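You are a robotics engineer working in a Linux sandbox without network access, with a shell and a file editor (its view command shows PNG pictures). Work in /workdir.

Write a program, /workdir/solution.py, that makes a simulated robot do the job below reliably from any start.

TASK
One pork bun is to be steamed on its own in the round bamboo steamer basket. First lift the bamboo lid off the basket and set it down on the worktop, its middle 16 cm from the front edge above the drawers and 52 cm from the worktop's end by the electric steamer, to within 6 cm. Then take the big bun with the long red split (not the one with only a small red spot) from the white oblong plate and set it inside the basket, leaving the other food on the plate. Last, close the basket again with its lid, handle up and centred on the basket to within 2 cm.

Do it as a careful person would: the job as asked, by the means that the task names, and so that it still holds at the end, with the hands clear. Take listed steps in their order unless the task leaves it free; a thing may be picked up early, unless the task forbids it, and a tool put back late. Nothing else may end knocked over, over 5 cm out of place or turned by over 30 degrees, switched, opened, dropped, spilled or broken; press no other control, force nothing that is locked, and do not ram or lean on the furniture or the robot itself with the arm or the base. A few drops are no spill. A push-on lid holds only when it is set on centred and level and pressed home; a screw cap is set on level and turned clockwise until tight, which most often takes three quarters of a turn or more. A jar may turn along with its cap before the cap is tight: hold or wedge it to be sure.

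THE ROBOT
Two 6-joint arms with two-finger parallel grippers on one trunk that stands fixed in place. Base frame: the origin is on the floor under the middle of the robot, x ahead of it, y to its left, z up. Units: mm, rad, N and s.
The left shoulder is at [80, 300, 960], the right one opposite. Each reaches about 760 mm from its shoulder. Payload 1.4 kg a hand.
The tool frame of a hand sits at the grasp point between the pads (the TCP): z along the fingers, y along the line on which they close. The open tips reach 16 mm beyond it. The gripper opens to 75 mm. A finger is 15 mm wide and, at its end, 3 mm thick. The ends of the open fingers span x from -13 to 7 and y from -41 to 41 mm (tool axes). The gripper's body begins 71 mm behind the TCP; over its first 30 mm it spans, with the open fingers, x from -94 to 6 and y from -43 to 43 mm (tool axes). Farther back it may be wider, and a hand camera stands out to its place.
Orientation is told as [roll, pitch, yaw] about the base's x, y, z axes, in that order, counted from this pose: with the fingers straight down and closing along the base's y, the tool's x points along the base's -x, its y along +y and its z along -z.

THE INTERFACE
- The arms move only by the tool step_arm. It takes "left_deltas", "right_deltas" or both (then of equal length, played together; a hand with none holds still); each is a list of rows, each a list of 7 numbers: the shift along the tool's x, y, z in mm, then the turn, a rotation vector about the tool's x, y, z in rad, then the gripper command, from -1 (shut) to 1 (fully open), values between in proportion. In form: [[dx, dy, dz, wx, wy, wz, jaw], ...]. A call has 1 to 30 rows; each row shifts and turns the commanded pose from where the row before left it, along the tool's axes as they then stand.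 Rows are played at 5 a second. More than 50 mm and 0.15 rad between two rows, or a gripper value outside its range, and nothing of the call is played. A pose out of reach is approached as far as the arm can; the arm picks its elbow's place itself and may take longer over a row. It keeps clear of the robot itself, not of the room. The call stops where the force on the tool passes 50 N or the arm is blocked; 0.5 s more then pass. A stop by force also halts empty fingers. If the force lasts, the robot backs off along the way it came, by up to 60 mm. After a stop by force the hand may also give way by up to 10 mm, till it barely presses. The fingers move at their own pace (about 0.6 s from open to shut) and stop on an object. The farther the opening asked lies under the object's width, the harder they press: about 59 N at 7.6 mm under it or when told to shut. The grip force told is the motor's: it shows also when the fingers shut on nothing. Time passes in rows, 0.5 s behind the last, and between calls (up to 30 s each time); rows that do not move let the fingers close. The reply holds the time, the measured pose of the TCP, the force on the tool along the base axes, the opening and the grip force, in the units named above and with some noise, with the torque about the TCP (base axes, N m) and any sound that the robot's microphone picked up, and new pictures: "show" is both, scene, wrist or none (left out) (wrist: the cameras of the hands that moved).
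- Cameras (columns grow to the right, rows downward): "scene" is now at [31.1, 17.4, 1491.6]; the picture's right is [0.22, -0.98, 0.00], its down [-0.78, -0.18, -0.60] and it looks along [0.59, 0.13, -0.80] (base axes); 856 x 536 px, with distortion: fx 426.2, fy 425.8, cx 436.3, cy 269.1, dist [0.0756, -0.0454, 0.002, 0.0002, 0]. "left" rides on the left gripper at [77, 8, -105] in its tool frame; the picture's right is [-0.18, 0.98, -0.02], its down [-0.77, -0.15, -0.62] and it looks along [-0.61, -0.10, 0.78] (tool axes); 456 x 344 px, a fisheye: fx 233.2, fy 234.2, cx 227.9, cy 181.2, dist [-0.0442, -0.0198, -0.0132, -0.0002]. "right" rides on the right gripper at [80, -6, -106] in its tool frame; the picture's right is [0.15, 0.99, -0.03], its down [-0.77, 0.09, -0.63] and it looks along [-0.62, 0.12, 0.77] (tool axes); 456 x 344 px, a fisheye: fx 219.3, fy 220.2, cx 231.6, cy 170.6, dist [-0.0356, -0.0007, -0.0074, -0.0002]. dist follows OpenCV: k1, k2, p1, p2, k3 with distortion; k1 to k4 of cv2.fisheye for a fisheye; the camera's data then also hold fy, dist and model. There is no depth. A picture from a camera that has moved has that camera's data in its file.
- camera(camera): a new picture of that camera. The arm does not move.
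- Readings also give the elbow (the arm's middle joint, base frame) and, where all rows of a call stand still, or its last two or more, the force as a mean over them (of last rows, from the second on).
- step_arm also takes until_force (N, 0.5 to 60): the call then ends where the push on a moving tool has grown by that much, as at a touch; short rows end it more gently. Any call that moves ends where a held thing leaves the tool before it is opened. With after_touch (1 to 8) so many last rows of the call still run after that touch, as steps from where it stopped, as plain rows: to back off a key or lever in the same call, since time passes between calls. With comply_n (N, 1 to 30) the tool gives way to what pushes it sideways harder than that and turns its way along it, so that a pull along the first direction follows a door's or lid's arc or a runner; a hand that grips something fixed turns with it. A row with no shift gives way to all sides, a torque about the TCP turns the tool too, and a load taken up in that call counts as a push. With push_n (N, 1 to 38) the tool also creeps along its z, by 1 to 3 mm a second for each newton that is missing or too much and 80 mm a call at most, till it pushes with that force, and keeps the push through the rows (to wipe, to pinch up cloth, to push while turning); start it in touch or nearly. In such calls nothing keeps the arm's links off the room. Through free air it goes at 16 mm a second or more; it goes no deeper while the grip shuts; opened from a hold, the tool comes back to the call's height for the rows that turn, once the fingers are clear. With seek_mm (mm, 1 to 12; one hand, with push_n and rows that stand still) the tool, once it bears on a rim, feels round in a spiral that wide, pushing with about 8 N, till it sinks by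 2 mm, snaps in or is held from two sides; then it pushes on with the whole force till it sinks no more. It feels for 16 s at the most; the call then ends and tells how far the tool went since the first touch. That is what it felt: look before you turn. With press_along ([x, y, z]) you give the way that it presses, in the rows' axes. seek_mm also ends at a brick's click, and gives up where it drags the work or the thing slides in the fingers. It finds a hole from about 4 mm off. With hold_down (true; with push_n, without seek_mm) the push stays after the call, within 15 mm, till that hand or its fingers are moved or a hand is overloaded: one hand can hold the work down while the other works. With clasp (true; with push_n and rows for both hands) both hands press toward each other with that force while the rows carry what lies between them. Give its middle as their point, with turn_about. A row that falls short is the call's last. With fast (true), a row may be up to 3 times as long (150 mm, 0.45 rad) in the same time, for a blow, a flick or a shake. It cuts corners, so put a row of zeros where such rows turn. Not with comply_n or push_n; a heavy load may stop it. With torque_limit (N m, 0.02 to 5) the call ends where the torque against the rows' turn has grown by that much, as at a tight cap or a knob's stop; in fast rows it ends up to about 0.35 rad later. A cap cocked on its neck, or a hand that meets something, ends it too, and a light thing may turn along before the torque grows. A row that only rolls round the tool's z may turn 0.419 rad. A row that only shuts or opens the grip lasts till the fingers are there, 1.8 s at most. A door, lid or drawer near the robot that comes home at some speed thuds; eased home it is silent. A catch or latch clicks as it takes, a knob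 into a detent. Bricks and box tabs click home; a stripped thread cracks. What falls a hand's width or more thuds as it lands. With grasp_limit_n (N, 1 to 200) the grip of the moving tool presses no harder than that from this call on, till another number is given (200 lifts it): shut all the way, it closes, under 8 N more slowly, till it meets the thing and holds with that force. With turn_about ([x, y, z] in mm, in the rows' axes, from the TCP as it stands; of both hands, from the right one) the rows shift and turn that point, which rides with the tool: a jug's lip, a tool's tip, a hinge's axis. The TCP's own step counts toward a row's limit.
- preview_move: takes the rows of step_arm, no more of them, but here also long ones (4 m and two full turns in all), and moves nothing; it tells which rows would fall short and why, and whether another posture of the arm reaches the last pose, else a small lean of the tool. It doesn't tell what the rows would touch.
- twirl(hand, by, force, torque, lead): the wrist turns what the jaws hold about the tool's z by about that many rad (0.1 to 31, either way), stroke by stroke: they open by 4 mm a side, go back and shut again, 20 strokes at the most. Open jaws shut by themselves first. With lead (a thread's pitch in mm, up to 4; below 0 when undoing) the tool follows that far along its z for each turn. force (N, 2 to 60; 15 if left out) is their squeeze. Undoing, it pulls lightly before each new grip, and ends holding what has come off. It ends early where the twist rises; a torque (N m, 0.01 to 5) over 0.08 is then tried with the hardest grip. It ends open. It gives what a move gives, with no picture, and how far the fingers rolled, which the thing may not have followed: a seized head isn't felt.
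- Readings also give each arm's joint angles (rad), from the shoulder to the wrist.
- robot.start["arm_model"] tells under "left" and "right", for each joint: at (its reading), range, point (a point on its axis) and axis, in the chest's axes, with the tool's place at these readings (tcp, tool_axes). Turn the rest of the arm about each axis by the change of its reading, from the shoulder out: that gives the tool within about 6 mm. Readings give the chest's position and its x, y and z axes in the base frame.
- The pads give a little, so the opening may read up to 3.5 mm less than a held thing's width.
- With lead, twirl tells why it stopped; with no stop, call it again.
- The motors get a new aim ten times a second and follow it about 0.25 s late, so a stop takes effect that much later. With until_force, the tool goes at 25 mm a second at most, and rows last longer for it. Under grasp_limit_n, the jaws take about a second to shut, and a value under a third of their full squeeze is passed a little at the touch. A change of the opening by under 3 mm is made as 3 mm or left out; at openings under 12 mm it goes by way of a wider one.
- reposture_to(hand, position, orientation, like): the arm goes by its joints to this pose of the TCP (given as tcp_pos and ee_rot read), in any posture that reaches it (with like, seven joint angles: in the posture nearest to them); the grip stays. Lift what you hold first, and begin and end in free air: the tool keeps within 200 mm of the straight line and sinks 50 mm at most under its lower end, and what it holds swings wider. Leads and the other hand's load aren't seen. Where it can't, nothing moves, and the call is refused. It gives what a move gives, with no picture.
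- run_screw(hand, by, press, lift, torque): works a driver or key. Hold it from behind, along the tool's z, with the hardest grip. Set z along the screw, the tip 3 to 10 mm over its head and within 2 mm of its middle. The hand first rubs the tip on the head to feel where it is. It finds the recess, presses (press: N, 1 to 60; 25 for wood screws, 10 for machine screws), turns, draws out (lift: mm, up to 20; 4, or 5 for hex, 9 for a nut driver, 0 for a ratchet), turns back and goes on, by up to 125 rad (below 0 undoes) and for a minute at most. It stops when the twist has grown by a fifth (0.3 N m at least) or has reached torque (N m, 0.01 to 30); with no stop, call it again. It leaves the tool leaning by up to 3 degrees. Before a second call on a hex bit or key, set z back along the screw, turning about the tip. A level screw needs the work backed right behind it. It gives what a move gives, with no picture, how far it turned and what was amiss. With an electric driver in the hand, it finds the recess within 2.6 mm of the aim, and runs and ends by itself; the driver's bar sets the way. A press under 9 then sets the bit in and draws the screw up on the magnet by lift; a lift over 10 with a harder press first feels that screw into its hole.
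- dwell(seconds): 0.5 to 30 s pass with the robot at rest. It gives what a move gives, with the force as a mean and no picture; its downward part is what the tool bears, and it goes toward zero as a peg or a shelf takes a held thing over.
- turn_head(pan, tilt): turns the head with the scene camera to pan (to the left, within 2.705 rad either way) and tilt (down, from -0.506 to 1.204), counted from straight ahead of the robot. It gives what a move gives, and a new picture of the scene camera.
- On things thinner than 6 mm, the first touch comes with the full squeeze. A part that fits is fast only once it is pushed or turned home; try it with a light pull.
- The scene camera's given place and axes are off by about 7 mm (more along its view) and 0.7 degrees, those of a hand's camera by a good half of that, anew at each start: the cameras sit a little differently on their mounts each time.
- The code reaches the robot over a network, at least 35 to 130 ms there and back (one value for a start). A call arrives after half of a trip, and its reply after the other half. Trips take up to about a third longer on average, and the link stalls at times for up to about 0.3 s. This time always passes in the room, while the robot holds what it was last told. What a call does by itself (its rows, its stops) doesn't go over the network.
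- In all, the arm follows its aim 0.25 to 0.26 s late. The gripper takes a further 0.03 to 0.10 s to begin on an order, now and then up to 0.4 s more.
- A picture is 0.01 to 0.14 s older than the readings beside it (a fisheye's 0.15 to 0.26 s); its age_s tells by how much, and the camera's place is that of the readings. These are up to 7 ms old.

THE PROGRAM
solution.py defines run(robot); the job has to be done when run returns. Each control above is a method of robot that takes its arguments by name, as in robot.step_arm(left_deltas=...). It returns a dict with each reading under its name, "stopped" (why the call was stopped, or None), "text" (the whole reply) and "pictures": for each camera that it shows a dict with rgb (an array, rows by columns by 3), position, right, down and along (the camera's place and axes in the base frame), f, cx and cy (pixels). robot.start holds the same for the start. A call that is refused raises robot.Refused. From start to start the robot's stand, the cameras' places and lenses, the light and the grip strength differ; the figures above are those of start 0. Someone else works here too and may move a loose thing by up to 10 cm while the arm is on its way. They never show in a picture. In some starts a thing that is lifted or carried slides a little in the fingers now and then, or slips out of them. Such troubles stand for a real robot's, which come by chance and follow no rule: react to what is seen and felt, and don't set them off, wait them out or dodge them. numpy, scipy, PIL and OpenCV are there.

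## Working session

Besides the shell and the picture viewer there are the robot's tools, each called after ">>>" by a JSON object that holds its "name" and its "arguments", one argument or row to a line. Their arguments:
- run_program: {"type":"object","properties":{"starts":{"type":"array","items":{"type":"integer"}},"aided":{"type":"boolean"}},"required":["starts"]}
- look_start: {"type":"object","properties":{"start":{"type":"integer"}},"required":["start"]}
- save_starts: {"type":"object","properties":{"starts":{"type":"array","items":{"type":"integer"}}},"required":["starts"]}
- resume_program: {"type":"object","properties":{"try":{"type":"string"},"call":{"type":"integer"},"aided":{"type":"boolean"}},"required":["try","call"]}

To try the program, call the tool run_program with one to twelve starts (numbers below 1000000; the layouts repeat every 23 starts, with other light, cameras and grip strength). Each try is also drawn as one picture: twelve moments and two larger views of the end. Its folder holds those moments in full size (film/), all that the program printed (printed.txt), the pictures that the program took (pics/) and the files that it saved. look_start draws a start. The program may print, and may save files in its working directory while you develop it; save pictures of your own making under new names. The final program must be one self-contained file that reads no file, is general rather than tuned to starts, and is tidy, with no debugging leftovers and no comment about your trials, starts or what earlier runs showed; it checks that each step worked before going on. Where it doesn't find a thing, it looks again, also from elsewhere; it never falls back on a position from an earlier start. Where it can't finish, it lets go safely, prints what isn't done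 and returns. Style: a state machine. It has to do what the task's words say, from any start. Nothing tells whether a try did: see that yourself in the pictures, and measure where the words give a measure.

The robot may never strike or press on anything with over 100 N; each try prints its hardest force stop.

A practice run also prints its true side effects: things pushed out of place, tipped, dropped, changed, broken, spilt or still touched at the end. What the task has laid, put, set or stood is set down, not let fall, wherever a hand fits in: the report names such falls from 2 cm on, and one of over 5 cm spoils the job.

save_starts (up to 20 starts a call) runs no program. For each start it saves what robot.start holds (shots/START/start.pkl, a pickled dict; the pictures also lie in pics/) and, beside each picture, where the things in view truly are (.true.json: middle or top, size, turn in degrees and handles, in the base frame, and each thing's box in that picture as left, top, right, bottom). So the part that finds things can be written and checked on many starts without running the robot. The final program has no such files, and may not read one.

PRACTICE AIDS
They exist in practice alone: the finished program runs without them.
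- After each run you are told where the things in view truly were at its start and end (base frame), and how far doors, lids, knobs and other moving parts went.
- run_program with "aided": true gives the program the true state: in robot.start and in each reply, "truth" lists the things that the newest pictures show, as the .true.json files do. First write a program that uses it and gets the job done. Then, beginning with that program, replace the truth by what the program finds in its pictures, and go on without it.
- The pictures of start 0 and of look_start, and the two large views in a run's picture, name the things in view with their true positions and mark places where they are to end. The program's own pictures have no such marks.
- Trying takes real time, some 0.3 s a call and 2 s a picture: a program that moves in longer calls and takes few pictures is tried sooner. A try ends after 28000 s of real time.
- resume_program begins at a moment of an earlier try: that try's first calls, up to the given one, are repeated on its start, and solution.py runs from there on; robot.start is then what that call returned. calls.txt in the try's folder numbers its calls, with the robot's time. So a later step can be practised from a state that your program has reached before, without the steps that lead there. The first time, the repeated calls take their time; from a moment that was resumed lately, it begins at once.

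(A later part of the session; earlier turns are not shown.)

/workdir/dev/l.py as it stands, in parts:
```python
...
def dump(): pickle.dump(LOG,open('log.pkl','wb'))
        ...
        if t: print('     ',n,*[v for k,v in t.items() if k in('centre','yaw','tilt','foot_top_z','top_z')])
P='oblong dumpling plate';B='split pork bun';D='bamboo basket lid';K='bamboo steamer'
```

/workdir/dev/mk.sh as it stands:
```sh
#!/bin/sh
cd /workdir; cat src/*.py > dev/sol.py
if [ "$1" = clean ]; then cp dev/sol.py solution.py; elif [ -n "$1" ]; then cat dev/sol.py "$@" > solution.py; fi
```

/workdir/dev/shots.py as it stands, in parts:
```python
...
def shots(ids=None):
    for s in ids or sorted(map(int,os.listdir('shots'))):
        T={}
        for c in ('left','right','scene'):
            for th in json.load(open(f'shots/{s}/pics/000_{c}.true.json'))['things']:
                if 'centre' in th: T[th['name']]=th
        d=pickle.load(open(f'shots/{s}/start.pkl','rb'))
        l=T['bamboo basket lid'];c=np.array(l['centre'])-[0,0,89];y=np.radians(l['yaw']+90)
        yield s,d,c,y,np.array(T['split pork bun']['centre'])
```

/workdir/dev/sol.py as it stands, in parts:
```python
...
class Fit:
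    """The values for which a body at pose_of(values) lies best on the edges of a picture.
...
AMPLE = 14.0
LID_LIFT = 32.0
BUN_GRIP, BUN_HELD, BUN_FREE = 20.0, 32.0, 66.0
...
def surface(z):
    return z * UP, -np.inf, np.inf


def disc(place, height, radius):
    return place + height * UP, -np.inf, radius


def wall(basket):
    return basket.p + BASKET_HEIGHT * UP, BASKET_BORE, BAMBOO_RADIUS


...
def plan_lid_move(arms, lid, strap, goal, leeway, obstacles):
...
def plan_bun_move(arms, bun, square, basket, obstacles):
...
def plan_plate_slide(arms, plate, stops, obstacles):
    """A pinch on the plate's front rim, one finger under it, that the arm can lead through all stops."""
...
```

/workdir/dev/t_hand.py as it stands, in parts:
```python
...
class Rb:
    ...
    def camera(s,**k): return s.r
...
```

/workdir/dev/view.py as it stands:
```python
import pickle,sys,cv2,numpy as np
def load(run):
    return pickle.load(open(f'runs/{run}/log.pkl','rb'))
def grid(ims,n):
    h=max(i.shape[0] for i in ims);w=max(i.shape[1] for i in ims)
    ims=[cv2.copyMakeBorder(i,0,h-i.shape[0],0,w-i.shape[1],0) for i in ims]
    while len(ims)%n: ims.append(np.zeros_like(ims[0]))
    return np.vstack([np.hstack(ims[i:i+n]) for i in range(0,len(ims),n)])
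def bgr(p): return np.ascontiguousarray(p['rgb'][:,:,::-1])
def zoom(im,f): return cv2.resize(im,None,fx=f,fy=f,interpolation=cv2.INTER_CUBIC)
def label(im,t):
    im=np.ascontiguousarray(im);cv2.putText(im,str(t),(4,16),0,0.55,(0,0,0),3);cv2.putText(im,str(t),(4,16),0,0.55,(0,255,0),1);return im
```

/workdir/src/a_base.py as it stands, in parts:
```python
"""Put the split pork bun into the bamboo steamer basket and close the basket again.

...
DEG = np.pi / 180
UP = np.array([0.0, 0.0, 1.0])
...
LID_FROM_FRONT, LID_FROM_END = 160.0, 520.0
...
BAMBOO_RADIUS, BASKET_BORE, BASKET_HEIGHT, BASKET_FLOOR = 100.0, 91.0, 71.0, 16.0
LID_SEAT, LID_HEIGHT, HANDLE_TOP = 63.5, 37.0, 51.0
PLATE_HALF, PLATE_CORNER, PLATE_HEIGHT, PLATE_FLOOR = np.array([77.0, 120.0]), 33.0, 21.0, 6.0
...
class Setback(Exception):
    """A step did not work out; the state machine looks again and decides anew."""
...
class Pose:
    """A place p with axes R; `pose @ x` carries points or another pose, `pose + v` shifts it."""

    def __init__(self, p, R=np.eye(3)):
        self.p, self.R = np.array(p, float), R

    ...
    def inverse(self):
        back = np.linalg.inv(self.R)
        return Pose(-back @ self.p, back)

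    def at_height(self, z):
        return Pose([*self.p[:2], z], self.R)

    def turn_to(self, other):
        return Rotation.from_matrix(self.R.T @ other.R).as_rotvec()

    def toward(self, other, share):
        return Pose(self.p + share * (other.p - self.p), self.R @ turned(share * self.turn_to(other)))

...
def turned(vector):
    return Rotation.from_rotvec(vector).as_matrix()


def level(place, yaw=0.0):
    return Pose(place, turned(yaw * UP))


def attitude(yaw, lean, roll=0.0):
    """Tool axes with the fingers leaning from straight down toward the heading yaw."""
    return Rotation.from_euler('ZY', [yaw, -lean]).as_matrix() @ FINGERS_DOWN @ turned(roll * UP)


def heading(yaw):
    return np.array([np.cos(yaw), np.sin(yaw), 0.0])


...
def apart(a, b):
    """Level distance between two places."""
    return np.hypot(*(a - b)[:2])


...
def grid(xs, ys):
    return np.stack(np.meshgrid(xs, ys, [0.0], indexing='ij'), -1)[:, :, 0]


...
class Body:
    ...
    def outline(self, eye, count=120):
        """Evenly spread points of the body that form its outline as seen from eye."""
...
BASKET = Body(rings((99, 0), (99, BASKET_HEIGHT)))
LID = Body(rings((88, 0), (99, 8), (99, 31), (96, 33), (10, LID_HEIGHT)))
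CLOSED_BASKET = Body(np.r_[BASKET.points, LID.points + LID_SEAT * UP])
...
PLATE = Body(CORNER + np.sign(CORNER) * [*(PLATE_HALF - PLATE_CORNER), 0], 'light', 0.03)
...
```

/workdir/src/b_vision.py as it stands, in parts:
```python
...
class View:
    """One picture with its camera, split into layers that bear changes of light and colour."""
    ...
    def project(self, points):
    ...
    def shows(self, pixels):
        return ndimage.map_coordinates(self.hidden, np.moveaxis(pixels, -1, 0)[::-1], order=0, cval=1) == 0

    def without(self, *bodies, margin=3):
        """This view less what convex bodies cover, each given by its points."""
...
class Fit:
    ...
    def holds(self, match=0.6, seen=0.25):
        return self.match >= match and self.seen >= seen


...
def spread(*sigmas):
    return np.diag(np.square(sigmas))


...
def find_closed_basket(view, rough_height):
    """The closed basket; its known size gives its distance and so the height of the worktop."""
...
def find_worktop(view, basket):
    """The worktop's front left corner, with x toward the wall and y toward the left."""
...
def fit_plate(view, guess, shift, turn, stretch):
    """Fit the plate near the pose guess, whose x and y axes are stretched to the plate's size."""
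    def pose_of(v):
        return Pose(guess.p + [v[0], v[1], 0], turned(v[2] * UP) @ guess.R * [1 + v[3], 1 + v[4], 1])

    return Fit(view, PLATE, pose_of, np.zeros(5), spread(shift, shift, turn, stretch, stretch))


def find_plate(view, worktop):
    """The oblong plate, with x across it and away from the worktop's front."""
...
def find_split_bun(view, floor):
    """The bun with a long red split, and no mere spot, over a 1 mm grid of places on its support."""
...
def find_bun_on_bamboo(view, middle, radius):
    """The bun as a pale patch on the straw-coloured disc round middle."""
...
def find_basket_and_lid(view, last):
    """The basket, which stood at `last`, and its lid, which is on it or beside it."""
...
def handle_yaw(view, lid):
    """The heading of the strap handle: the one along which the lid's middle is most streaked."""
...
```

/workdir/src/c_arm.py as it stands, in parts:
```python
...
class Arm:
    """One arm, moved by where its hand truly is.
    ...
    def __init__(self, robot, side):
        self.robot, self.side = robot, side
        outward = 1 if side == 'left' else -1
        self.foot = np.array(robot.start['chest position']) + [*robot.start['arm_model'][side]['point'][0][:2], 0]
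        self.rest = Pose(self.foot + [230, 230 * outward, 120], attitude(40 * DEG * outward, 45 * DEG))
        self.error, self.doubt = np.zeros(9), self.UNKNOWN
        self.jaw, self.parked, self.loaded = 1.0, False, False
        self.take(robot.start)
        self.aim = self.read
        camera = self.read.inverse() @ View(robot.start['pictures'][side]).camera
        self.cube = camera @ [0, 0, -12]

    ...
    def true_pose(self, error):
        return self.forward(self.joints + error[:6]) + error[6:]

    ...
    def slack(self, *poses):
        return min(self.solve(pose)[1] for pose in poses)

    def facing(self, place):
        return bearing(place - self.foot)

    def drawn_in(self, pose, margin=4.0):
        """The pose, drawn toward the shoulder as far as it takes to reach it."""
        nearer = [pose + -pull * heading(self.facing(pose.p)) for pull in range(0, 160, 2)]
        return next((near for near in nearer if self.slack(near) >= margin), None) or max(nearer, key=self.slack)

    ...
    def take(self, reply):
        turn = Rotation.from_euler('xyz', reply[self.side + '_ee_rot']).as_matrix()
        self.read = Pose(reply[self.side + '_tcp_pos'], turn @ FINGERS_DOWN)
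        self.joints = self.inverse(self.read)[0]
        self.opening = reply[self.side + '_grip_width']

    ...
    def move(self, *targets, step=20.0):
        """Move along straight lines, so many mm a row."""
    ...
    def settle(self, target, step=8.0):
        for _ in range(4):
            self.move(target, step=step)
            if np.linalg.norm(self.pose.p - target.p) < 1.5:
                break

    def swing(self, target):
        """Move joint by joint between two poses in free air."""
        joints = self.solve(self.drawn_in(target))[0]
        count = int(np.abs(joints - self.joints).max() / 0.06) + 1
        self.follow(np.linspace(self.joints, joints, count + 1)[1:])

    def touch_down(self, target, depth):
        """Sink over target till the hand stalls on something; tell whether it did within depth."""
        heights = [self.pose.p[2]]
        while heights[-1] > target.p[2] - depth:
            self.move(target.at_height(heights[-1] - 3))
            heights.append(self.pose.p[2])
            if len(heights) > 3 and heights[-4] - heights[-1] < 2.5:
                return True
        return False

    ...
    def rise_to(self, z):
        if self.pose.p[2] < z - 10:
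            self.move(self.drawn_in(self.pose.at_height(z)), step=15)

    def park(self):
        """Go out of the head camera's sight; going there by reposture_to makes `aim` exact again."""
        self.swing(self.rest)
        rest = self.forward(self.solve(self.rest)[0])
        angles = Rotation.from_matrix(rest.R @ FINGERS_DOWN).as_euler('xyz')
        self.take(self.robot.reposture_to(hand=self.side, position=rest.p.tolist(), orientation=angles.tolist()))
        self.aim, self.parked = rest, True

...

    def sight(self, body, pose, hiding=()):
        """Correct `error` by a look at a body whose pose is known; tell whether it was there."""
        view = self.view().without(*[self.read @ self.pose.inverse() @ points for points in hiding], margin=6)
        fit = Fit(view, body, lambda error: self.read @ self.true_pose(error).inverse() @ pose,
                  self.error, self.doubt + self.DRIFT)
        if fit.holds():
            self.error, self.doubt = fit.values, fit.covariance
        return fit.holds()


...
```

View /workdir/tmp/a.png

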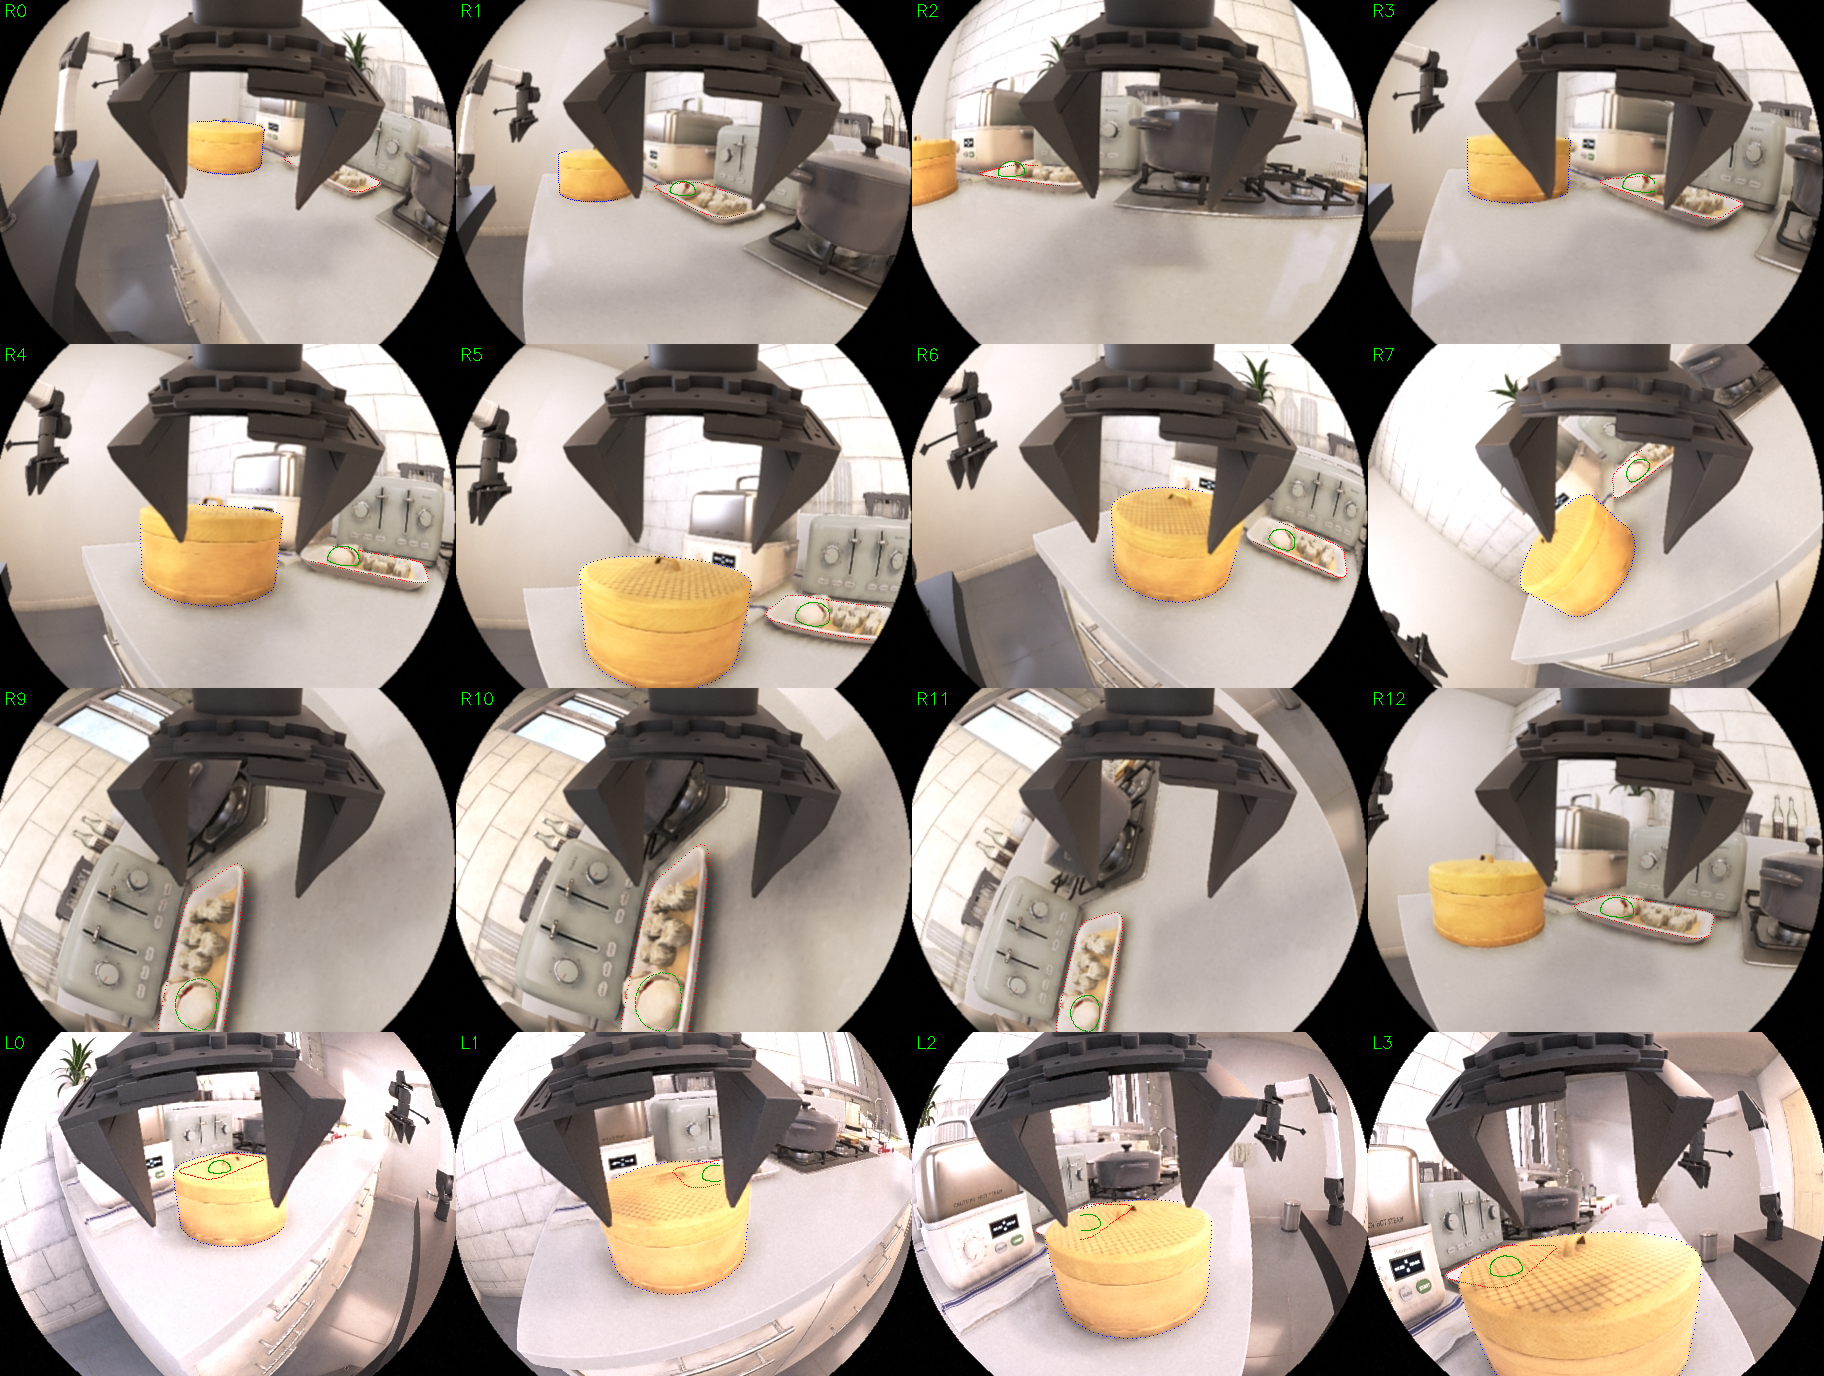

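```bash
cd /workdir && cat > src/e_job.py <<'E'
# ---------------------------------------------------------------- the job

class Job:
    """The state machine. Each state is a method that returns the next state."""

    HEAD_POSES = (0.0, 0.8), (0.15, 0.9), (-0.15, 0.85), (0.35, 0.75), (-0.35, 0.75)
    ATTEMPTS, CRUISE = 6, 160.0
    PLATE_BERTH = 260.0

    def __init__(self, robot):
        self.robot = robot
        self.arms = [Arm(robot, side) for side in ('left', 'right')]
        self.attempts, self.head = Counter(), None
        self.worktop = self.basket = self.lid = self.strap = self.plate = self.bun = None
        self.plate_route = None
        self.bun_inside = False

    def run(self):
        state = self.raise_hands
        while state:
            try:
                state = state()
            except (Setback, self.robot.Refused) as setback:
                print(f'{state.__name__}: {setback}')
                state = self.attempt(self.recover, 3 * self.ATTEMPTS)

    def attempt(self, state, limit=ATTEMPTS):
        self.attempts[state.__name__] += 1
        return state if self.attempts[state.__name__] <= limit else self.finish

    # states

    def raise_hands(self):
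        for arm in self.arms:
            arm.rise_to(arm.pose.p[2] + 75)
            arm.park()
        return self.look

    def look(self):
        """Find everything anew, from other head poses if need be."""
        for arm in self.arms:
            self.withdraw(arm)
        for head in self.HEAD_POSES:
            if head != self.head:
                self.robot.turn_head(pan=head[0], tilt=head[1])
                self.head = head
            try:
                self.take_in(View(self.robot.camera(camera='scene')['pictures']['scene']))
                return self.decide
            except Setback as setback:
                print(f'look: {setback}')
        return self.finish

    def decide(self):
        if not self.bun_inside:
            if self.lid_on and not self.plate_route and self.plan_bun().margin < AMPLE / 2:
                return self.attempt(self.fetch_plate)
            if self.lid_on or apart(self.lid.p, self.lid_goal) > 45:
                return self.attempt(self.open_basket)
            return self.attempt(self.move_bun)
        if apart(self.lid.p, self.basket.p) > 6:
            return self.attempt(self.close_basket)
        if self.plate_route and apart(self.plate.p, self.plate_route[0].p) > 20:
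            return self.attempt(self.return_plate)
        return self.finish

    def fetch_plate(self):
        """Slide the plate past the basket to a berth near the front edge, beyond the lid's place."""
        home, basket = self.worktop.inverse() @ self.plate.p, self.worktop.inverse() @ self.basket.p
        lane = min(home[1], basket[1] - BAMBOO_RADIUS - 15 - PLATE_HALF[1])
        places = [(home[0] - 40, lane), (LID_FROM_FRONT + 45, lane), (LID_FROM_FRONT, -LID_FROM_END - self.PLATE_BERTH)]
        route = [level(self.plate.p, self.plate.yaw)] + [self.worktop @ Pose([*place, 0]) for place in places]
        self.slide_plate(route)
        self.plate_route = route
        return self.look

    def return_plate(self):
        self.slide_plate([level(self.plate.p, self.plate.yaw), *self.plate_route[-2::-1]])
        return self.look

    def open_basket(self):
        plan = plan_lid_move(self.arms, self.lid, self.strap, self.lid_goal, 30, self.obstacles(lid=False))
        arm, hold = plan.arm, self.pick_lid(plan)
        rest = level(plan.leave.place, plan.leave.yaw) @ hold
        if self.lid_on:
            self.carry(arm, self.beside_basket(arm.pose, rest), rest + 14 * UP)
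        else:
            self.carry(arm, rest + 14 * UP)
        self.put_lid(arm, rest)
        return self.look

    def move_bun(self):
        plan = self.plan_bun()
        arm, grip, rest = plan.arm, plan.take.grip, plan.leave.grip
        arm.grip(arm.WIDEST)
        self.sight_basket(arm)
        self.check(arm.sight_from(arm.drawn_in(rest + 110 * UP + -40 * heading(plan.leave.yaw)), BASKET, self.basket), 'the basket')
        at_basket = arm.error
        for rise, back in (120, 60), (55, 35):
            self.check(arm.sight_from(grip + rise * UP + -back * heading(plan.take.yaw), PLATE, self.plate), 'the plate')
        arm.grip(72)
        arm.settle(arm.drawn_in(grip + 38 * UP + -10 * heading(plan.take.yaw)))
        arm.settle(grip, 6)
        hold = Pose(self.bun).inverse() @ arm.pose
        arm.grip(0, 4)
        arm.rise_to(self.basket.p[2] + 85)
        if arm.opening < 10:
            raise Setback('the bun is not in the hand')
        arm.error = at_basket
        over = arm.drawn_in(rest.at_height(self.basket.p[2] + BASKET_HEIGHT + BUN_GRIP + 22))
        self.carry(arm, arm.pose.toward(over, 0.4).at_height(over.p[2]), over)
        arm.settle(rest, 6)
        arm.grip(BUN_FREE)
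        arm.move(over, step=10)
        return self.look

    def close_basket(self):
        seat = self.basket.p + LID_SEAT * UP
        plan = plan_lid_move(self.arms, self.lid, self.strap, seat, 0, self.obstacles(lid=False))
        arm, hold = plan.arm, self.pick_lid(plan)
        watcher = next(other for other in self.arms if other is not arm)
        rest = level(seat, plan.leave.yaw) @ hold
        over = rest + LID_LIFT * UP
        if not self.lid_on:
            self.carry(arm, self.beside_basket(over, arm.pose))
        self.carry(arm, over)
        watcher.grip(watcher.WIDEST)
        yaw = watcher.facing(seat)
        watcher.swing(Pose(seat + 65 * UP - 150 * heading(yaw), attitude(yaw, 45 * DEG)))
        for gap in LID_LIFT, 18, 15, 15:
            arm.settle(level(seat + gap * UP, plan.leave.yaw) @ hold, 4)
            lid = watcher.watch_lid(self.basket, arm.pose @ hold.inverse())
            hold = lid.inverse() @ arm.pose
            if gap < 20 and apart(lid.p, seat) < 1.5:
                break
        self.put_lid(arm, level(seat, plan.leave.yaw) @ hold)
        return self.look

    def recover(self):
        for arm in self.arms:
            if not arm.parked:
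                arm.grip(arm.opening + 15)
        return self.look

    def finish(self):
        return None

    # what is known

    @property
    def lid_on(self):
        return apart(self.lid.p, self.basket.p) < BAMBOO_RADIUS

    @property
    def lid_goal(self):
        return self.worktop @ [LID_FROM_FRONT, -LID_FROM_END, 0]

    def obstacles(self, lid=True):
        return [surface(self.basket.p[2]), wall(self.basket)] + [disc(self.lid.p, LID_HEIGHT, BAMBOO_RADIUS)] * lid

    def plan_bun(self):
        return plan_bun_move(self.arms, self.bun, self.plate.yaw, self.basket, self.obstacles(not self.lid_on))

    def take_in(self, view):
        if not self.worktop:
            self.basket = find_closed_basket(view, self.arms[0].foot[2])
            self.worktop = find_worktop(view, self.basket)
        self.basket, self.lid = find_basket_and_lid(view, self.basket)
        self.strap = handle_yaw(view, self.lid)
        if not self.lid_on:
            self.bun_inside = find_bun_on_bamboo(view, self.basket.p + BASKET_FLOOR * UP, BASKET_BORE) is not None
        view = view.without(self.basket @ BASKET.points, self.lid @ LID.points)
        fit = self.plate and fit_plate(view, self.plate, 10, 4 * DEG, 1e-3)
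        self.plate = fit.pose if fit and fit.holds(0.7, 0.6) else find_plate(view, self.worktop)
        if not self.bun_inside:
            self.bun = find_split_bun(view, self.plate @ grid(*[np.arange(-half, half) for half in PLATE_HALF - 15]) + PLATE_FLOOR * UP)
            if self.bun is None:
                raise Setback('the split bun is not in sight')

    # steps

    @staticmethod
    def check(there, name):
        if not there:
            raise Setback(f'{name} is no longer where it was')

    def withdraw(self, arm):
        if not arm.parked:
            arm.rise_to(self.basket.p[2] + self.CRUISE)
            arm.park()

    def sight_basket(self, arm):
        yaw = arm.facing(self.basket.p)
        lookout = Pose(self.basket.p + self.CRUISE * UP - 150 * heading(yaw), attitude(yaw, 35 * DEG))
        hiding = [] if self.lid_on else [self.lid @ LID.points]
        self.check(arm.sight_from(lookout, CLOSED_BASKET if self.lid_on else BASKET, self.basket, hiding), 'the basket')

    def beside_basket(self, over, far):
        """The pose, on the level way from over the basket toward far, where a held lid is just clear of it."""
        return over.toward(far, min(1, (2 * BAMBOO_RADIUS + 15) / apart(over.p, far.p))).at_height(over.p[2])

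    def carry(self, arm, *targets):
        opening = arm.opening
        arm.move(*targets, step=15)
        if arm.opening < 0.4 * opening:
            raise Setback('it slipped out of the hand')

    def pick_lid(self, plan):
        """Lift the lid by its strap; return the hand's pose in the lid's frame."""
        arm, grip, ahead = plan.arm, plan.take.grip, heading(plan.take.yaw)
        body, pose = (CLOSED_BASKET, self.lid + -LID_SEAT * UP) if self.lid_on else (LID, self.lid)
        hiding = [] if self.lid_on else [self.basket @ BASKET.points]
        arm.grip(50)
        self.sight_basket(arm)
        high = grip.at_height(self.basket.p[2] + self.CRUISE + 10) + -70 * ahead
        for hover in high, grip + 40 * UP + -35 * ahead:
            self.check(arm.sight_from(arm.drawn_in(hover), body, pose, hiding), 'the lid')
        arm.settle(grip + 12 * UP)
        if not arm.touch_down(grip, 14):
            raise Setback('the fingers did not meet the lid')
        arm.move(arm.pose + 1.5 * UP)
        arm.grip(0, 45)
        if not 3 < arm.opening < 16:
            raise Setback('the strap is not between the fingers')
        hold = level(self.lid.p, plan.take.yaw).inverse() @ arm.pose
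        arm.settle(arm.drawn_in(arm.pose + (LID_LIFT if self.lid_on else 18) * UP))
        return hold

    def put_lid(self, arm, rest):
        if not arm.touch_down(rest, 16):
            raise Setback('the lid met nothing to rest on')
        arm.grip(36)
        arm.rise_to(arm.pose.p[2] + 35)

    def slide_plate(self, stops):
        plan = plan_plate_slide(self.arms, self.plate, stops, [disc(self.basket.p, LID_SEAT + HANDLE_TOP, BAMBOO_RADIUS)])
        arm, grip, ahead = plan.arm, plan.grips[0], heading(stops[0].yaw)
        arm.grip(26)
        self.sight_basket(arm)
        hiding = [self.basket @ CLOSED_BASKET.points]
        for rise, back in (130, 70), (45, 35):
            self.check(arm.sight_from(arm.drawn_in(grip + rise * UP + -back * ahead), PLATE, self.plate, hiding), 'the plate')
        arm.settle(grip + -28 * ahead + 10 * UP)
        if not arm.touch_down(grip + -28 * ahead, 14):
            raise Setback('the fingers did not meet the worktop')
        z = arm.pose.p[2] + 1
        grip = grip.at_height(z)
        arm.settle(grip + -24 * grip.R[:, 2])
        arm.settle(grip, 5)
        arm.grip(0, 20)
        if not 2 < arm.opening < 12:
            raise Setback("the plate's rim is not between the fingers")
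        hold = stops[0].inverse() @ arm.pose
        arm.move(*[stop @ hold for stop in stops[1:]], step=10)
        self.plate = stops[-1] @ stops[0].inverse() @ self.plate
        arm.grip(19)
        arm.move(arm.pose + -30 * arm.pose.R[:, 2], step=6)


def run(robot):
    Job(robot).run()
E
python3 - <<'E'
s=open('/workdir/src/c_arm.py').read()
s=s.replace('''    def sight(self, body, pose, hiding=()):
        """Correct `error` by a look at a body whose pose is known; tell whether it was there."""
        view = self.view().without(*[self.read @ self.pose.inverse() @ points for points in hiding], margin=6)
        fit = Fit(view, body, lambda error: self.read @ self.true_pose(error).inverse() @ pose,
                  self.error, self.doubt + self.DRIFT)
        if fit.holds():
            self.error, self.doubt = fit.values, fit.covariance
        return fit.holds()
''','''    def as_read(self, thing, error):
        """Where points or a pose seem to be if the arm's readings are taken at their word."""
        return self.read @ self.true_pose(error).inverse() @ thing

    def sight(self, view, body, pose, hiding=()):
        """Correct `error` by a view of a body whose pose is known; tell whether it was there."""
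        view = view.without(*[self.as_read(points, self.error) for points in hiding], margin=6)
        fit = Fit(view, body, lambda error: self.as_read(pose, error), self.error, self.doubt + self.DRIFT)
        if fit.holds():
            self.error, self.doubt = fit.values, fit.covariance
        return fit.holds()

    def sight_from(self, lookout, *sighting):
        self.swing(lookout)
        return self.sight(self.view(), *sighting)

    def watch_lid(self, basket, guess):
        """The pose of the lid that the other hand holds over the basket."""
        view = self.view()
        if self.sight(view, BASKET, basket, [guess @ LID.points]):
            fit = Fit(view.without(self.as_read(basket @ BASKET.points, self.error)), LID,
                      lambda v: self.as_read(guess.nudged(v), self.error), np.zeros(5), spread(8, 8, 5, 3 * DEG, 3 * DEG))
            if fit.holds():
                return guess.nudged(fit.values)
        raise Setback('the lid is not over the basket')
''')
open('/workdir/src/c_arm.py','w').write(s)
s=open('/workdir/src/a_base.py').read()
s=s.replace('''    def turn_to(self''','''    def nudged(self, values):
        """Shifted by the first three values and tilted by the other two."""
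        return Pose(self.p + values[:3], turned([*values[3:], 0]) @ self.R)

    def turn_to(self''')
open('/workdir/src/a_base.py','w').write(s)
E
cat > dev/dbg.py <<'E'


# ======== debug wrapper
import sys, pickle, time, functools
np.set_printoptions(precision=1, suppress=True, linewidth=220)
_D = dict(n=0, t=0, truth={}, fits=[], ims=[], log=[], job=None)
_N = {'oblong dumpling plate': 'P', 'split pork bun': 'B', 'bamboo basket lid': 'D', 'bamboo steamer': 'K'}
class _Robot:
    def __init__(s, r): s.r = r; s.start = r.start; s.Refused = r.Refused
    def __getattr__(s, k):
        f = getattr(s.r, k)
        def g(**kw):
            _D['n'] += 1
            r = f(**kw); _D['t'] = r.get('t', _D['t'])
            if r.get('pictures'):
                _D['truth'] = {_N[t['name']]: t for t in r.get('truth', []) if t['name'] in _N and 'centre' in t}
                _D['log'].append((_D['n'], r)); _D['pic'] = list(r['pictures'].values())[0]
            ex = [f'{a}={r[a]}' for a in r if 'sound' in a or 'reach' in a]
            if r.get('stopped') or ex: _p('  !!', k, r.get('stopped'), ex)
            return r
        return g
def _p(*a): print(f"[{_D['n']} {_D['t']:.0f}s]", *a)
def _wrap(cls, name, after=None, before=None):
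    f = getattr(cls, name)
    @functools.wraps(f)
    def g(s, *a, **k):
        if before: before(s, *a)
        try: r = f(s, *a, **k)
        except Setback:
            if name == 'watch_lid': _shot('watch fail', _D['fits'][-1:])
            raise
        if after: after(s, r, *a)
        return r
    setattr(cls, name, g)
def _draw(im, view, body, pose, col):
    px = view.project(pose @ body.outline(pose.inverse() @ view.camera.p))
    for p, ok in zip(px, view.shows(px)):
        cv2.circle(im, tuple(int(x) for x in np.round(p)), 0, col if ok else (0, 255, 0), -1)
def _shot(tag, fits):
    im = np.ascontiguousarray(_D['pic']['rgb'][:, :, ::-1])
    for f in fits: _draw(im, f.view, f.body, f.pose, (255, 0, 0))
    im = np.ascontiguousarray(im[::-1, ::-1])
    for c, w in (((0, 0, 0), 3), ((0, 255, 0), 1)): cv2.putText(im, f"{_D['n']} {tag}", (4, 16), 0, 0.5, c, w)
    cv2.imwrite(f"h{_D['n']:03d}.png", im)
def _bn(b): return next(k for k, v in globals().items() if v is b)
def _sight(a, r, view, body, *_):
    f = _D['fits'][-1]; d = f.values - f.guess
    _p('  sight', a.side[0], _bn(body), r, '%.2f %.2f chi %.1f' % (f.match, f.seen, d @ f.trust @ d), 'd', a.true_pose(f.values).p - a.true_pose(f.guess).p, 'err', a.error[:6] / DEG, a.error[6:])
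    _shot(_bn(body), [f])
def _tilt(R): return np.array([-R[1, 2], R[0, 2]]) / DEG
def _watch(a, r, basket, guess):
    f = _D['fits'][-1]; T = _D['truth']
    tr = (np.array(T['D']['centre']) - T['K']['centre'], T['D'].get('tilt')) if 'D' in T and 'K' in T else ''
    _p('  watch %.2f %.2f' % (f.match, f.seen), 'guess', guess.p - basket.p, 'seen', r.p - basket.p, _tilt(r.R), 'true', tr); _shot('watch', _D['fits'][-2:])
def _took(j, r, view):
    W = j.worktop.inverse()
    _p('  basket', W @ j.basket.p, 'lid', W @ j.lid.p, _tilt(j.lid.R), 'strap %.0f' % (j.strap / DEG), 'plate', (W @ j.plate.p)[:2], '%.1f' % ((j.plate.yaw - j.worktop.yaw) / DEG), 'bun', j.bun_inside or W @ j.bun)
    if _D['truth']: _p('  truth', *[f"{k} {W @ t['centre']} y{t.get('yaw')} t{t.get('tilt', '')}" for k, t in _D['truth'].items()])
_wrap(Fit, '__init__', lambda s, r, *a: _D['fits'].append(s))
_wrap(Arm, 'sight', _sight); _wrap(Arm, 'watch_lid', _watch); _wrap(Job, 'take_in', _took)
_wrap(Arm, 'touch_down', lambda a, r, t, *_: _p('  touch', a.side[0], r, a.pose.p - t.p))
_wrap(Arm, 'settle', lambda a, r, t, *_: np.linalg.norm(a.pose.p - t.p) > 2 and _p('  settle', a.side[0], a.pose.p - t.p, 'slack %.0f' % a.slack(t)))
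_wrap(Arm, 'grip', lambda a, r, o, *_: _p('  grip', a.side[0], o, a.opening))
for _k in 'fetch_plate return_plate open_basket move_bun close_basket recover finish'.split():
    _wrap(Job, _k, before=lambda j, k=_k: _p(k.upper()))
def _plan(name):
    f = globals()[name]
    def g(*a):
        p = f(*a); _p('  ' + name, p.arm.side, 'm %.0f' % p.margin, *['%s m%.0f y%.0f l%.0f' % (k, q.margin, q.yaw / DEG, np.arccos(-q.grip.R[2, 2]) / DEG) for k, q in vars(p).items() if isinstance(q, Plan)]); return p
    globals()[name] = g
for _k in 'plan_lid_move plan_bun_move plan_plate_slide'.split(): _plan(_k)
def run(robot):
    out = sys.stdout; sys.stdout = open('out.txt', 'w')
    try:
        _D['log'].append((0, robot.start)); j = Job(_Robot(robot)); j.run()
    finally:
        sys.stdout.flush(); sys.stdout = out; pickle.dump(_D['log'], open('log.pkl', 'wb'))
    print(dict(j.attempts)); print(''.join(l for l in open('out.txt') if l[0] != '[')[:600])
E
dev/mk.sh dev/dbg.py; python3 -c "import solution"
```

```text
(no output)
```

>>> {"name": "run_program", "arguments": {
  "starts": [0],
  "aided": true
}}

```text
start 0: the program ran to its end; ended at 146 s after 106 calls; force stops 0; side effects: dumpling plate was pushed out of place; picture: runs/015_start0/film.png
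truly, at the start (base frame, mm): bamboo basket lid middle [542.0, 127.0, 991.0], turned -90.0 degrees; front worktop strip top [514.0, -453.0, 902.0], turned -90.0 degrees; split pork bun middle [720.0, -17.0, 925.0]; bamboo steamer middle [542.0, 127.0, 938.0], turned -90.0 degrees; top middle unit pan drawer middle [624.0, -455.0, 772.0], slid to 0.0 (shut 0.0, open 475.0); top left unit drawer middle [630.0, 95.0, 772.0], slid to 0.0 (shut 0.0, open 475.0); steamer timer knob middle [724.0, 250.0, 975.0], turned to 0.0 degrees (shut 0.0, open 270.0); keep-warm button middle [731.0, 197.0, 957.0], slid to -0.0 (shut 0.0, open 2.0); shumai dumpling middle [720.0, -131.0, 920.0]
truly, at the end (base frame, mm): bamboo basket lid middle [514.0, -144.0, 928.0], turned -45.0 degrees; split pork bun middle [475.0, -354.0, 925.0]; bamboo steamer top [547.0, 127.0, 918.0], turned -89.0 degrees; bamboo steamer middle [547.0, 127.0, 938.0], turned -89.0 degrees; shumai dumpling middle [473.0, -427.0, 920.0]; shumai dumpling middle [497.0, -407.0, 920.0]; oblong dumpling plate middle [506.0, -403.0, 914.0], turned -91.0 degrees; round pork bun middle [533.0, -358.0, 924.0]; baking paper middle [502.0, -425.0, 909.0], its own corners [[451.0, -347.0, 911.0], [449.0, -502.0, 915.0], [554.0, -504.0, 911.0], [556.0, -348.0, 909.0]], 100% lying open; shumai dumpling middle [503.0, -441.0, 921.0]; shumai dumpling middle [536.0, -413.0, 918.0]; shumai dumpling middle [471.0, -468.0, 920.0]; shumai dumpling middle [499.0, -478.0, 919.0]; shumai dumpling middle [542.0, -447.0, 919.0]; shumai dumpling middle [531.0, -478.0, 920.0]; top middle unit pan drawer middle [624.0, -455.0, 772.0], slid to 0.0 (shut 0.0, open 475.0)
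truly, parts that move: top middle unit pan drawer slides from 0 (shut) to 475 (open) mm: 0 at the start, 0 to 0 on the way, 0 at the end; top left unit drawer slides from 0 (shut) to 475 (open) mm: 0 at the start, 0 to 0 on the way, 0 at the end; steamer timer knob turns from 0 (shut) to 270 (open) degrees: 0 at the start, 0 to 0 on the way, 0 at the end; keep-warm button slides from 0 (shut) to 2 (open) mm: -0 at the start, -0 to -0 on the way, -0 at the end; start button slides from 0 (shut) to 2 (open) mm: -0 at the start, -0 to -0 on the way, -0 at the end; left browning dial turns from 0 (shut) to 240 (open) degrees: 48 at the start, 48 to 48 on the way, 48 at the end; left stop button slides from 0 (shut) to 2 (open) mm: -0 at the start, -0 to -0 on the way, -0 at the end; right browning dial turns from 0 (shut) to 240 (open) degrees: 48 at the start, 48 to 48 on the way, 48 at the end
{'fetch_plate': 1, 'open_basket': 1, 'move_bun': 1, 'recover': 19}
move_bun: the plate is no longer where it was
recover: 1.4 is not a number from -1 to 1
recover: 1.4 is not a number from -1 to 1
recover: 1.4 is not a number from -1 to 1
recover: 1.4 is not a number from -1 to 1
recover: 1.4 is not a number from -1 to 1
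recover: 1.4 is not a number from -1 to 1
recover: 1.4 is not a number from -1 to 1
recover: 1.4 is not a number from -1 to 1
recover: 1.4 is not a number from -1 to 1
recover: 1.4 is not a number from -1 to 1
recover: 1.4 is not a number from -1 to 1
recover: 1.4 is not a number from -1 to 1
recover: 1.4 is not a number from -1 to 1
recover:
```

```bash
cd /workdir && cat > dev/hs.py <<'E'
import sys,glob;sys.path.insert(0,'dev')
from view import *
fs=sorted(glob.glob(f'runs/{sys.argv[1]}/h[0-9]*.png'))
if len(sys.argv)>2: fs=[f for f in fs if int(sys.argv[2])<=int(f[-7:-4])<=int(sys.argv[3])]
cv2.imwrite('tmp/a.png',grid([cv2.imread(f) for f in fs],min(4,len(fs))))
E
cat runs/015_start0/out.txt | head -60; python3 dev/hs.py 015_start0
```

```text
[8 13s]   basket [ 192.1 -245.8   -0. ] lid [ 191.5 -246.3   63.5] [-0.  0.] strap 88 plate [ 400.6 -434.6] 2.2 bun [ 370.5 -389.6    6. ]
[8 13s]   truth D [ 196.6 -253.7   85.3] y-90.0 t0 B [ 374.6 -397.7   19.3] yNone t K [ 196.6 -253.7   32.3] y-90.0 t0
[8 13s]   plan_bun_move right m -37 take m-37 y24 l54 leave m12 y42 l50
[8 13s] FETCH_PLATE
[8 13s]   plan_plate_slide right m 14
[9 17s]   grip r 26 25.6
[12 24s]   sight r CLOSED_BASKET True 0.99 0.77 chi 0.9 d [-6.9  6.9  4. ] err [ 0.4 -0.3 -0.2 -0.8  1.4  0.1] [-4.  -0.3 -0.9]
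[16 32s]   sight r PLATE True 1.00 0.68 chi 1.1 d [-3.5  2.2  0.6] err [ 0.5 -0.4 -0.1 -1.3  1.   0.8] [-8.5  1.2 -2.9]
[19 35s]   sight r PLATE True 0.94 0.53 chi 0.2 d [ 0.3 -1.2  0.7] err [ 0.4 -0.5 -0.1 -1.1  1.   0.9] [-8.1  1.1 -1.9]
[25 40s]   touch r True [0.4 1.3 0.7]
[33 50s]   grip r 0 4.8
[36 63s]   grip r 19 19.1
[41 73s]   basket [ 192.  -245.8   -0. ] lid [ 191.3 -246.2   63.5] [-0.  0.] strap 88 plate [ 161.1 -773.5] 0.1 bun [ 131.  -726.5    6. ]
[41 73s]   truth D [ 196.6 -253.7   85.3] y-90.0 t0 B [ 129.6 -734.7   19.3] yNone t K [ 196.6 -253.7   32.3] y-90.0 t0 P [ 160.6 -783.7    8.3] y-91.0 t0
[41 73s] OPEN_BASKET
[41 73s]   plan_lid_move left m 16 take m16 y283 l50 leave m20 y-45 l50
[42 75s]   grip l 50 50.0
[45 81s]   sight l CLOSED_BASKET True 0.99 0.71 chi 1.9 d [-11.7   8.5  -8.2] err [ 0.4  0.   0.4  2.  -0.3 -1.5] [-3.7  5.  -2.4]
[48 87s]   sight l CLOSED_BASKET True 0.98 0.72 chi 0.7 d [1.8 2.3 1.3] err [ 0.6  0.1  0.5  2.  -0.5 -1.8] [-1.9  6.7 -0.4]
[51 89s]   sight l CLOSED_BASKET True 0.88 0.68 chi 1.3 d [-1.   4.2 -2. ] err [ 0.7  0.2  0.4  2.2 -0.5 -1.6] [-2.8  9.8 -1.8]
[58 96s]   touch l True [ 2.6 -0.5 -2.8]
[60 99s]   grip l 0 7.6
[64 104s]   settle l [2.  0.6 0.6] slack 4
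[69 112s]   touch l True [ 1.  -0.2  2.7]
[70 114s]   grip l 36 35.5
[75 123s]   basket [ 196.1 -245.8   -0. ] lid [ 166.1 -515.7    0. ] [-0.  0.] strap -42 plate [ 161.1 -773.4] 0.2 bun [ 131.  -726.5    6. ]
[75 123s]   truth D [ 168.6 -524.7   22.3] y-45.0 t0 B [ 129.6 -734.7   19.3] yNone t K [ 201.6 -253.7   32.3] y-89.0 t0 P [ 160.6 -783.7    8.3] y-91.0 t0
[75 123s] MOVE_BUN
[75 123s]   plan_bun_move right m 19 take m34 y-0 l48 leave m11 y42 l52
[76 126s]   grip r 75.0 75.0
[79 132s]   sight r BASKET True 1.00 0.86 chi 0.2 d [ 1.4 -1.6 -1.3] err [ 0.3 -0.5  0.  -1.2  1.   0.9] [-7.4 -0.4 -3.1]
[82 136s]   sight r BASKET True 0.92 0.62 chi 0.3 d [ 0.2 -0.  -0.8] err [ 0.3 -0.4  0.1 -0.9  1.   0.9] [-6.6  0.5 -2.3]
[85 142s]   sight r PLATE True 0.96 1.00 chi 2.4 d [1.8 3.4 4.8] err [ 0.2 -0.3 -0.3 -0.9  1.6  1.3] [-6.2  2.6  1. ]
[88 145s]   sight r PLATE False 0.57 1.00 chi 8.3 d [ 8.3 -0.7  1. ] err [ 0.2 -0.3 -0.3 -0.9  1.6  1.3] [-6.2  2.6  1. ]
move_bun: the plate is no longer where it was
[88 145s] RECOVER
recover: 1.4 is not a number from -1 to 1
[89 145s] RECOVER
recover: 1.4 is not a number from -1 to 1
[90 145s] RECOVER
recover: 1.4 is not a number from -1 to 1
[91 145s] RECOVER
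recover: 1.4 is not a number from -1 to 1
[92 145s] RECOVER
recover: 1.4 is not a number from -1 to 1
[93 145s] RECOVER
recover: 1.4 is not a number from -1 to 1
[94 145s] RECOVER
recover: 1.4 is not a number from -1 to 1
[95 145s] RECOVER
recover: 1.4 is not a number from -1 to 1
[96 145s] RECOVER
recover: 1.4 is not a number from -1 to 1
[97 145s] RECOVER
recover: 1.4 is not a number from -1 to 1
[98 145s] RECOVER
recover: 1.4 is not a number from -1 to 1
[99 145s] RECOVER
recover: 1.4 is not a number from -1 to 1
[100 145s] RECOVER
```

View /workdir/tmp/a.png

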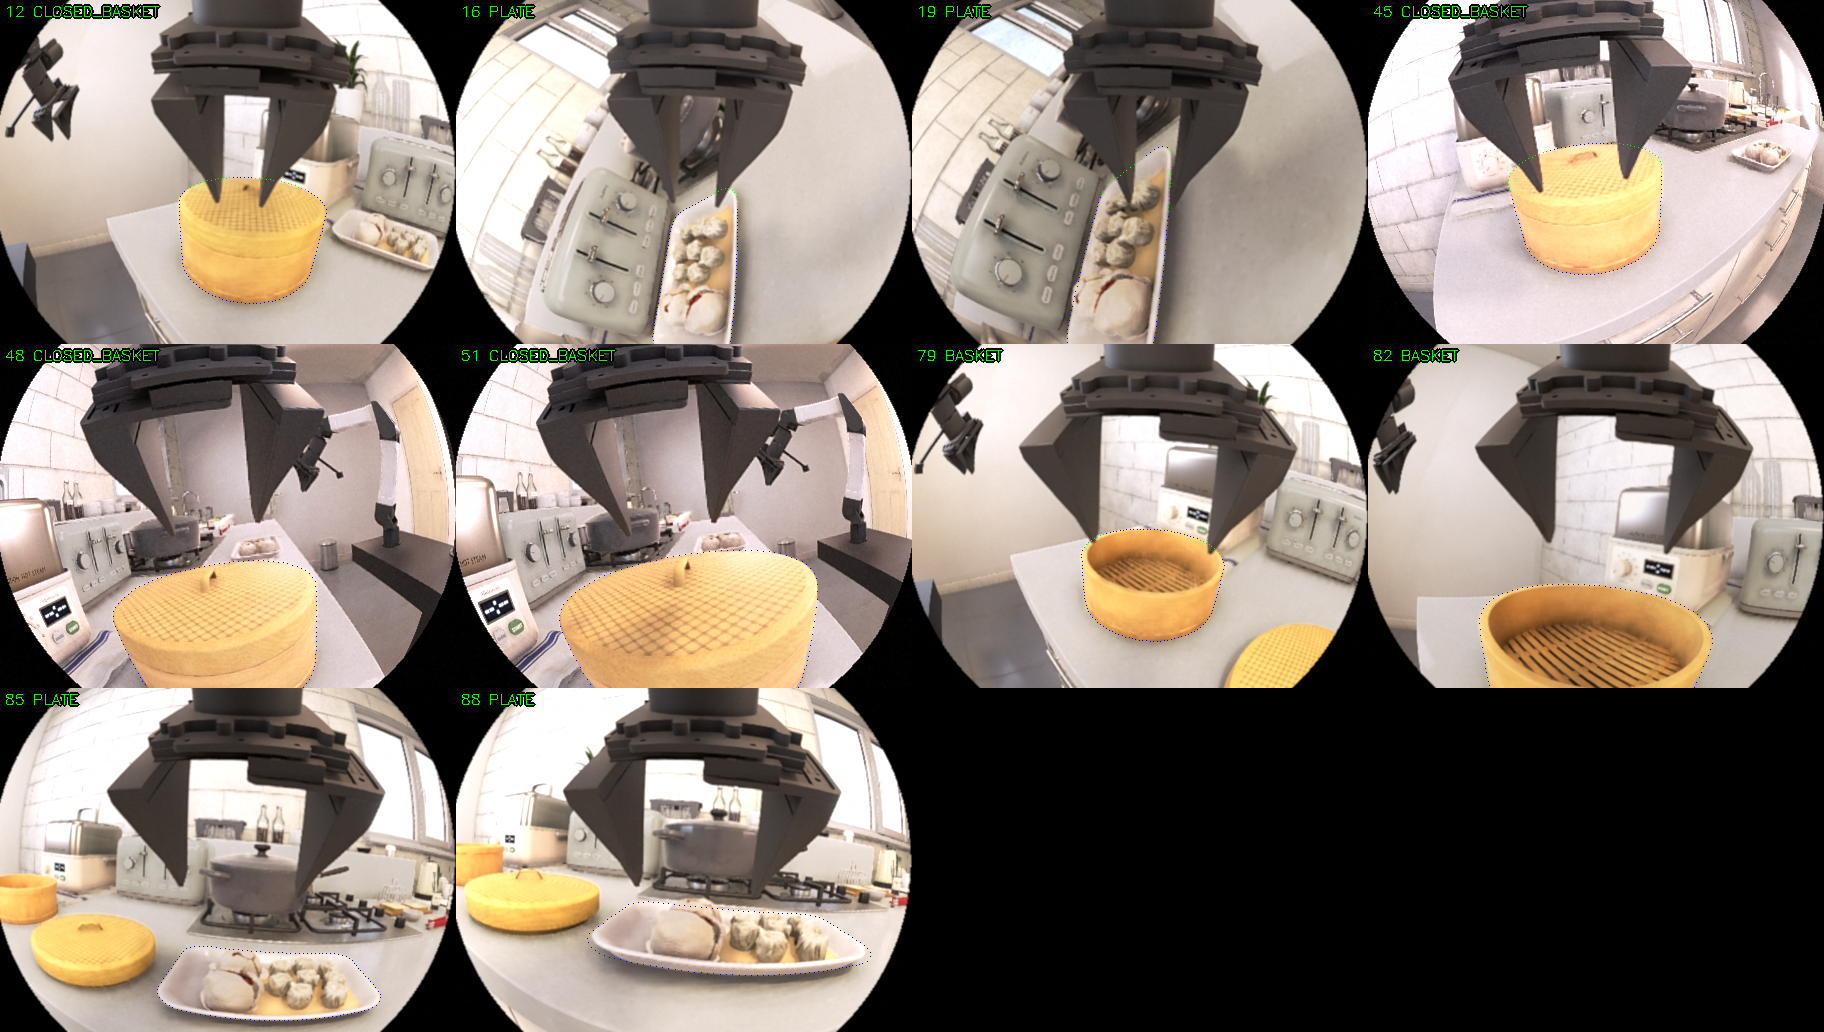

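```bash
cd /workdir && cat > tmp/f.py <<'E'
import sys,time;sys.path.insert(0,'dev')
from sol import *
import view as V
ims=[]
for s in (0,4,6,11):
  d=dict((t,r) for t,r in V.load(f'012_start{s}') if t)
  for t,side in (('R11','right'),('L0','left')):
    r=d[t];p=r['pictures'][side];v=View(p)
    class Rb: start=d['start']
    a=Arm(Rb,side);a.take(r)
    c=v.project(a.read@[0,0,0]).astype(int);x0,y0=c[0]-100,c[1]-30;Z=4
    im=V.zoom(V.bgr(p)[y0:y0+90,x0:x0+200],Z)
    for w in(1,-1):
        for q,col in (((0,37.5,16),(0,0,255)),((7,37.5,16),(0,255,0)),((7,37.5,-20),(0,255,0)),((-13,37.5,0),(255,0,0)),((0,41,16),(0,0,255))):
            px=(v.project(a.read@(np.array(q)*[1,w,1]))-[x0,y0]+.5)*Z;cv2.circle(im,tuple(px.astype(int)),2,col,-1)
    ims.append(im[::-1,::-1])
cv2.imwrite('tmp/a.png',V.grid(ims,2))
L=V.load('015_start0');p=L[2][1]['pictures']['scene']
cv2.imwrite('tmp/b.png',V.zoom(V.bgr(p)[340:460,170:620],3))
E
python3 tmp/f.py
```

```text
Traceback (most recent call last):
  File "/workdir/tmp/f.py", line 8, in <module>
    r=d[t];p=r['pictures'][side];v=View(p)
      ~^^^
KeyError: 'L0'
```

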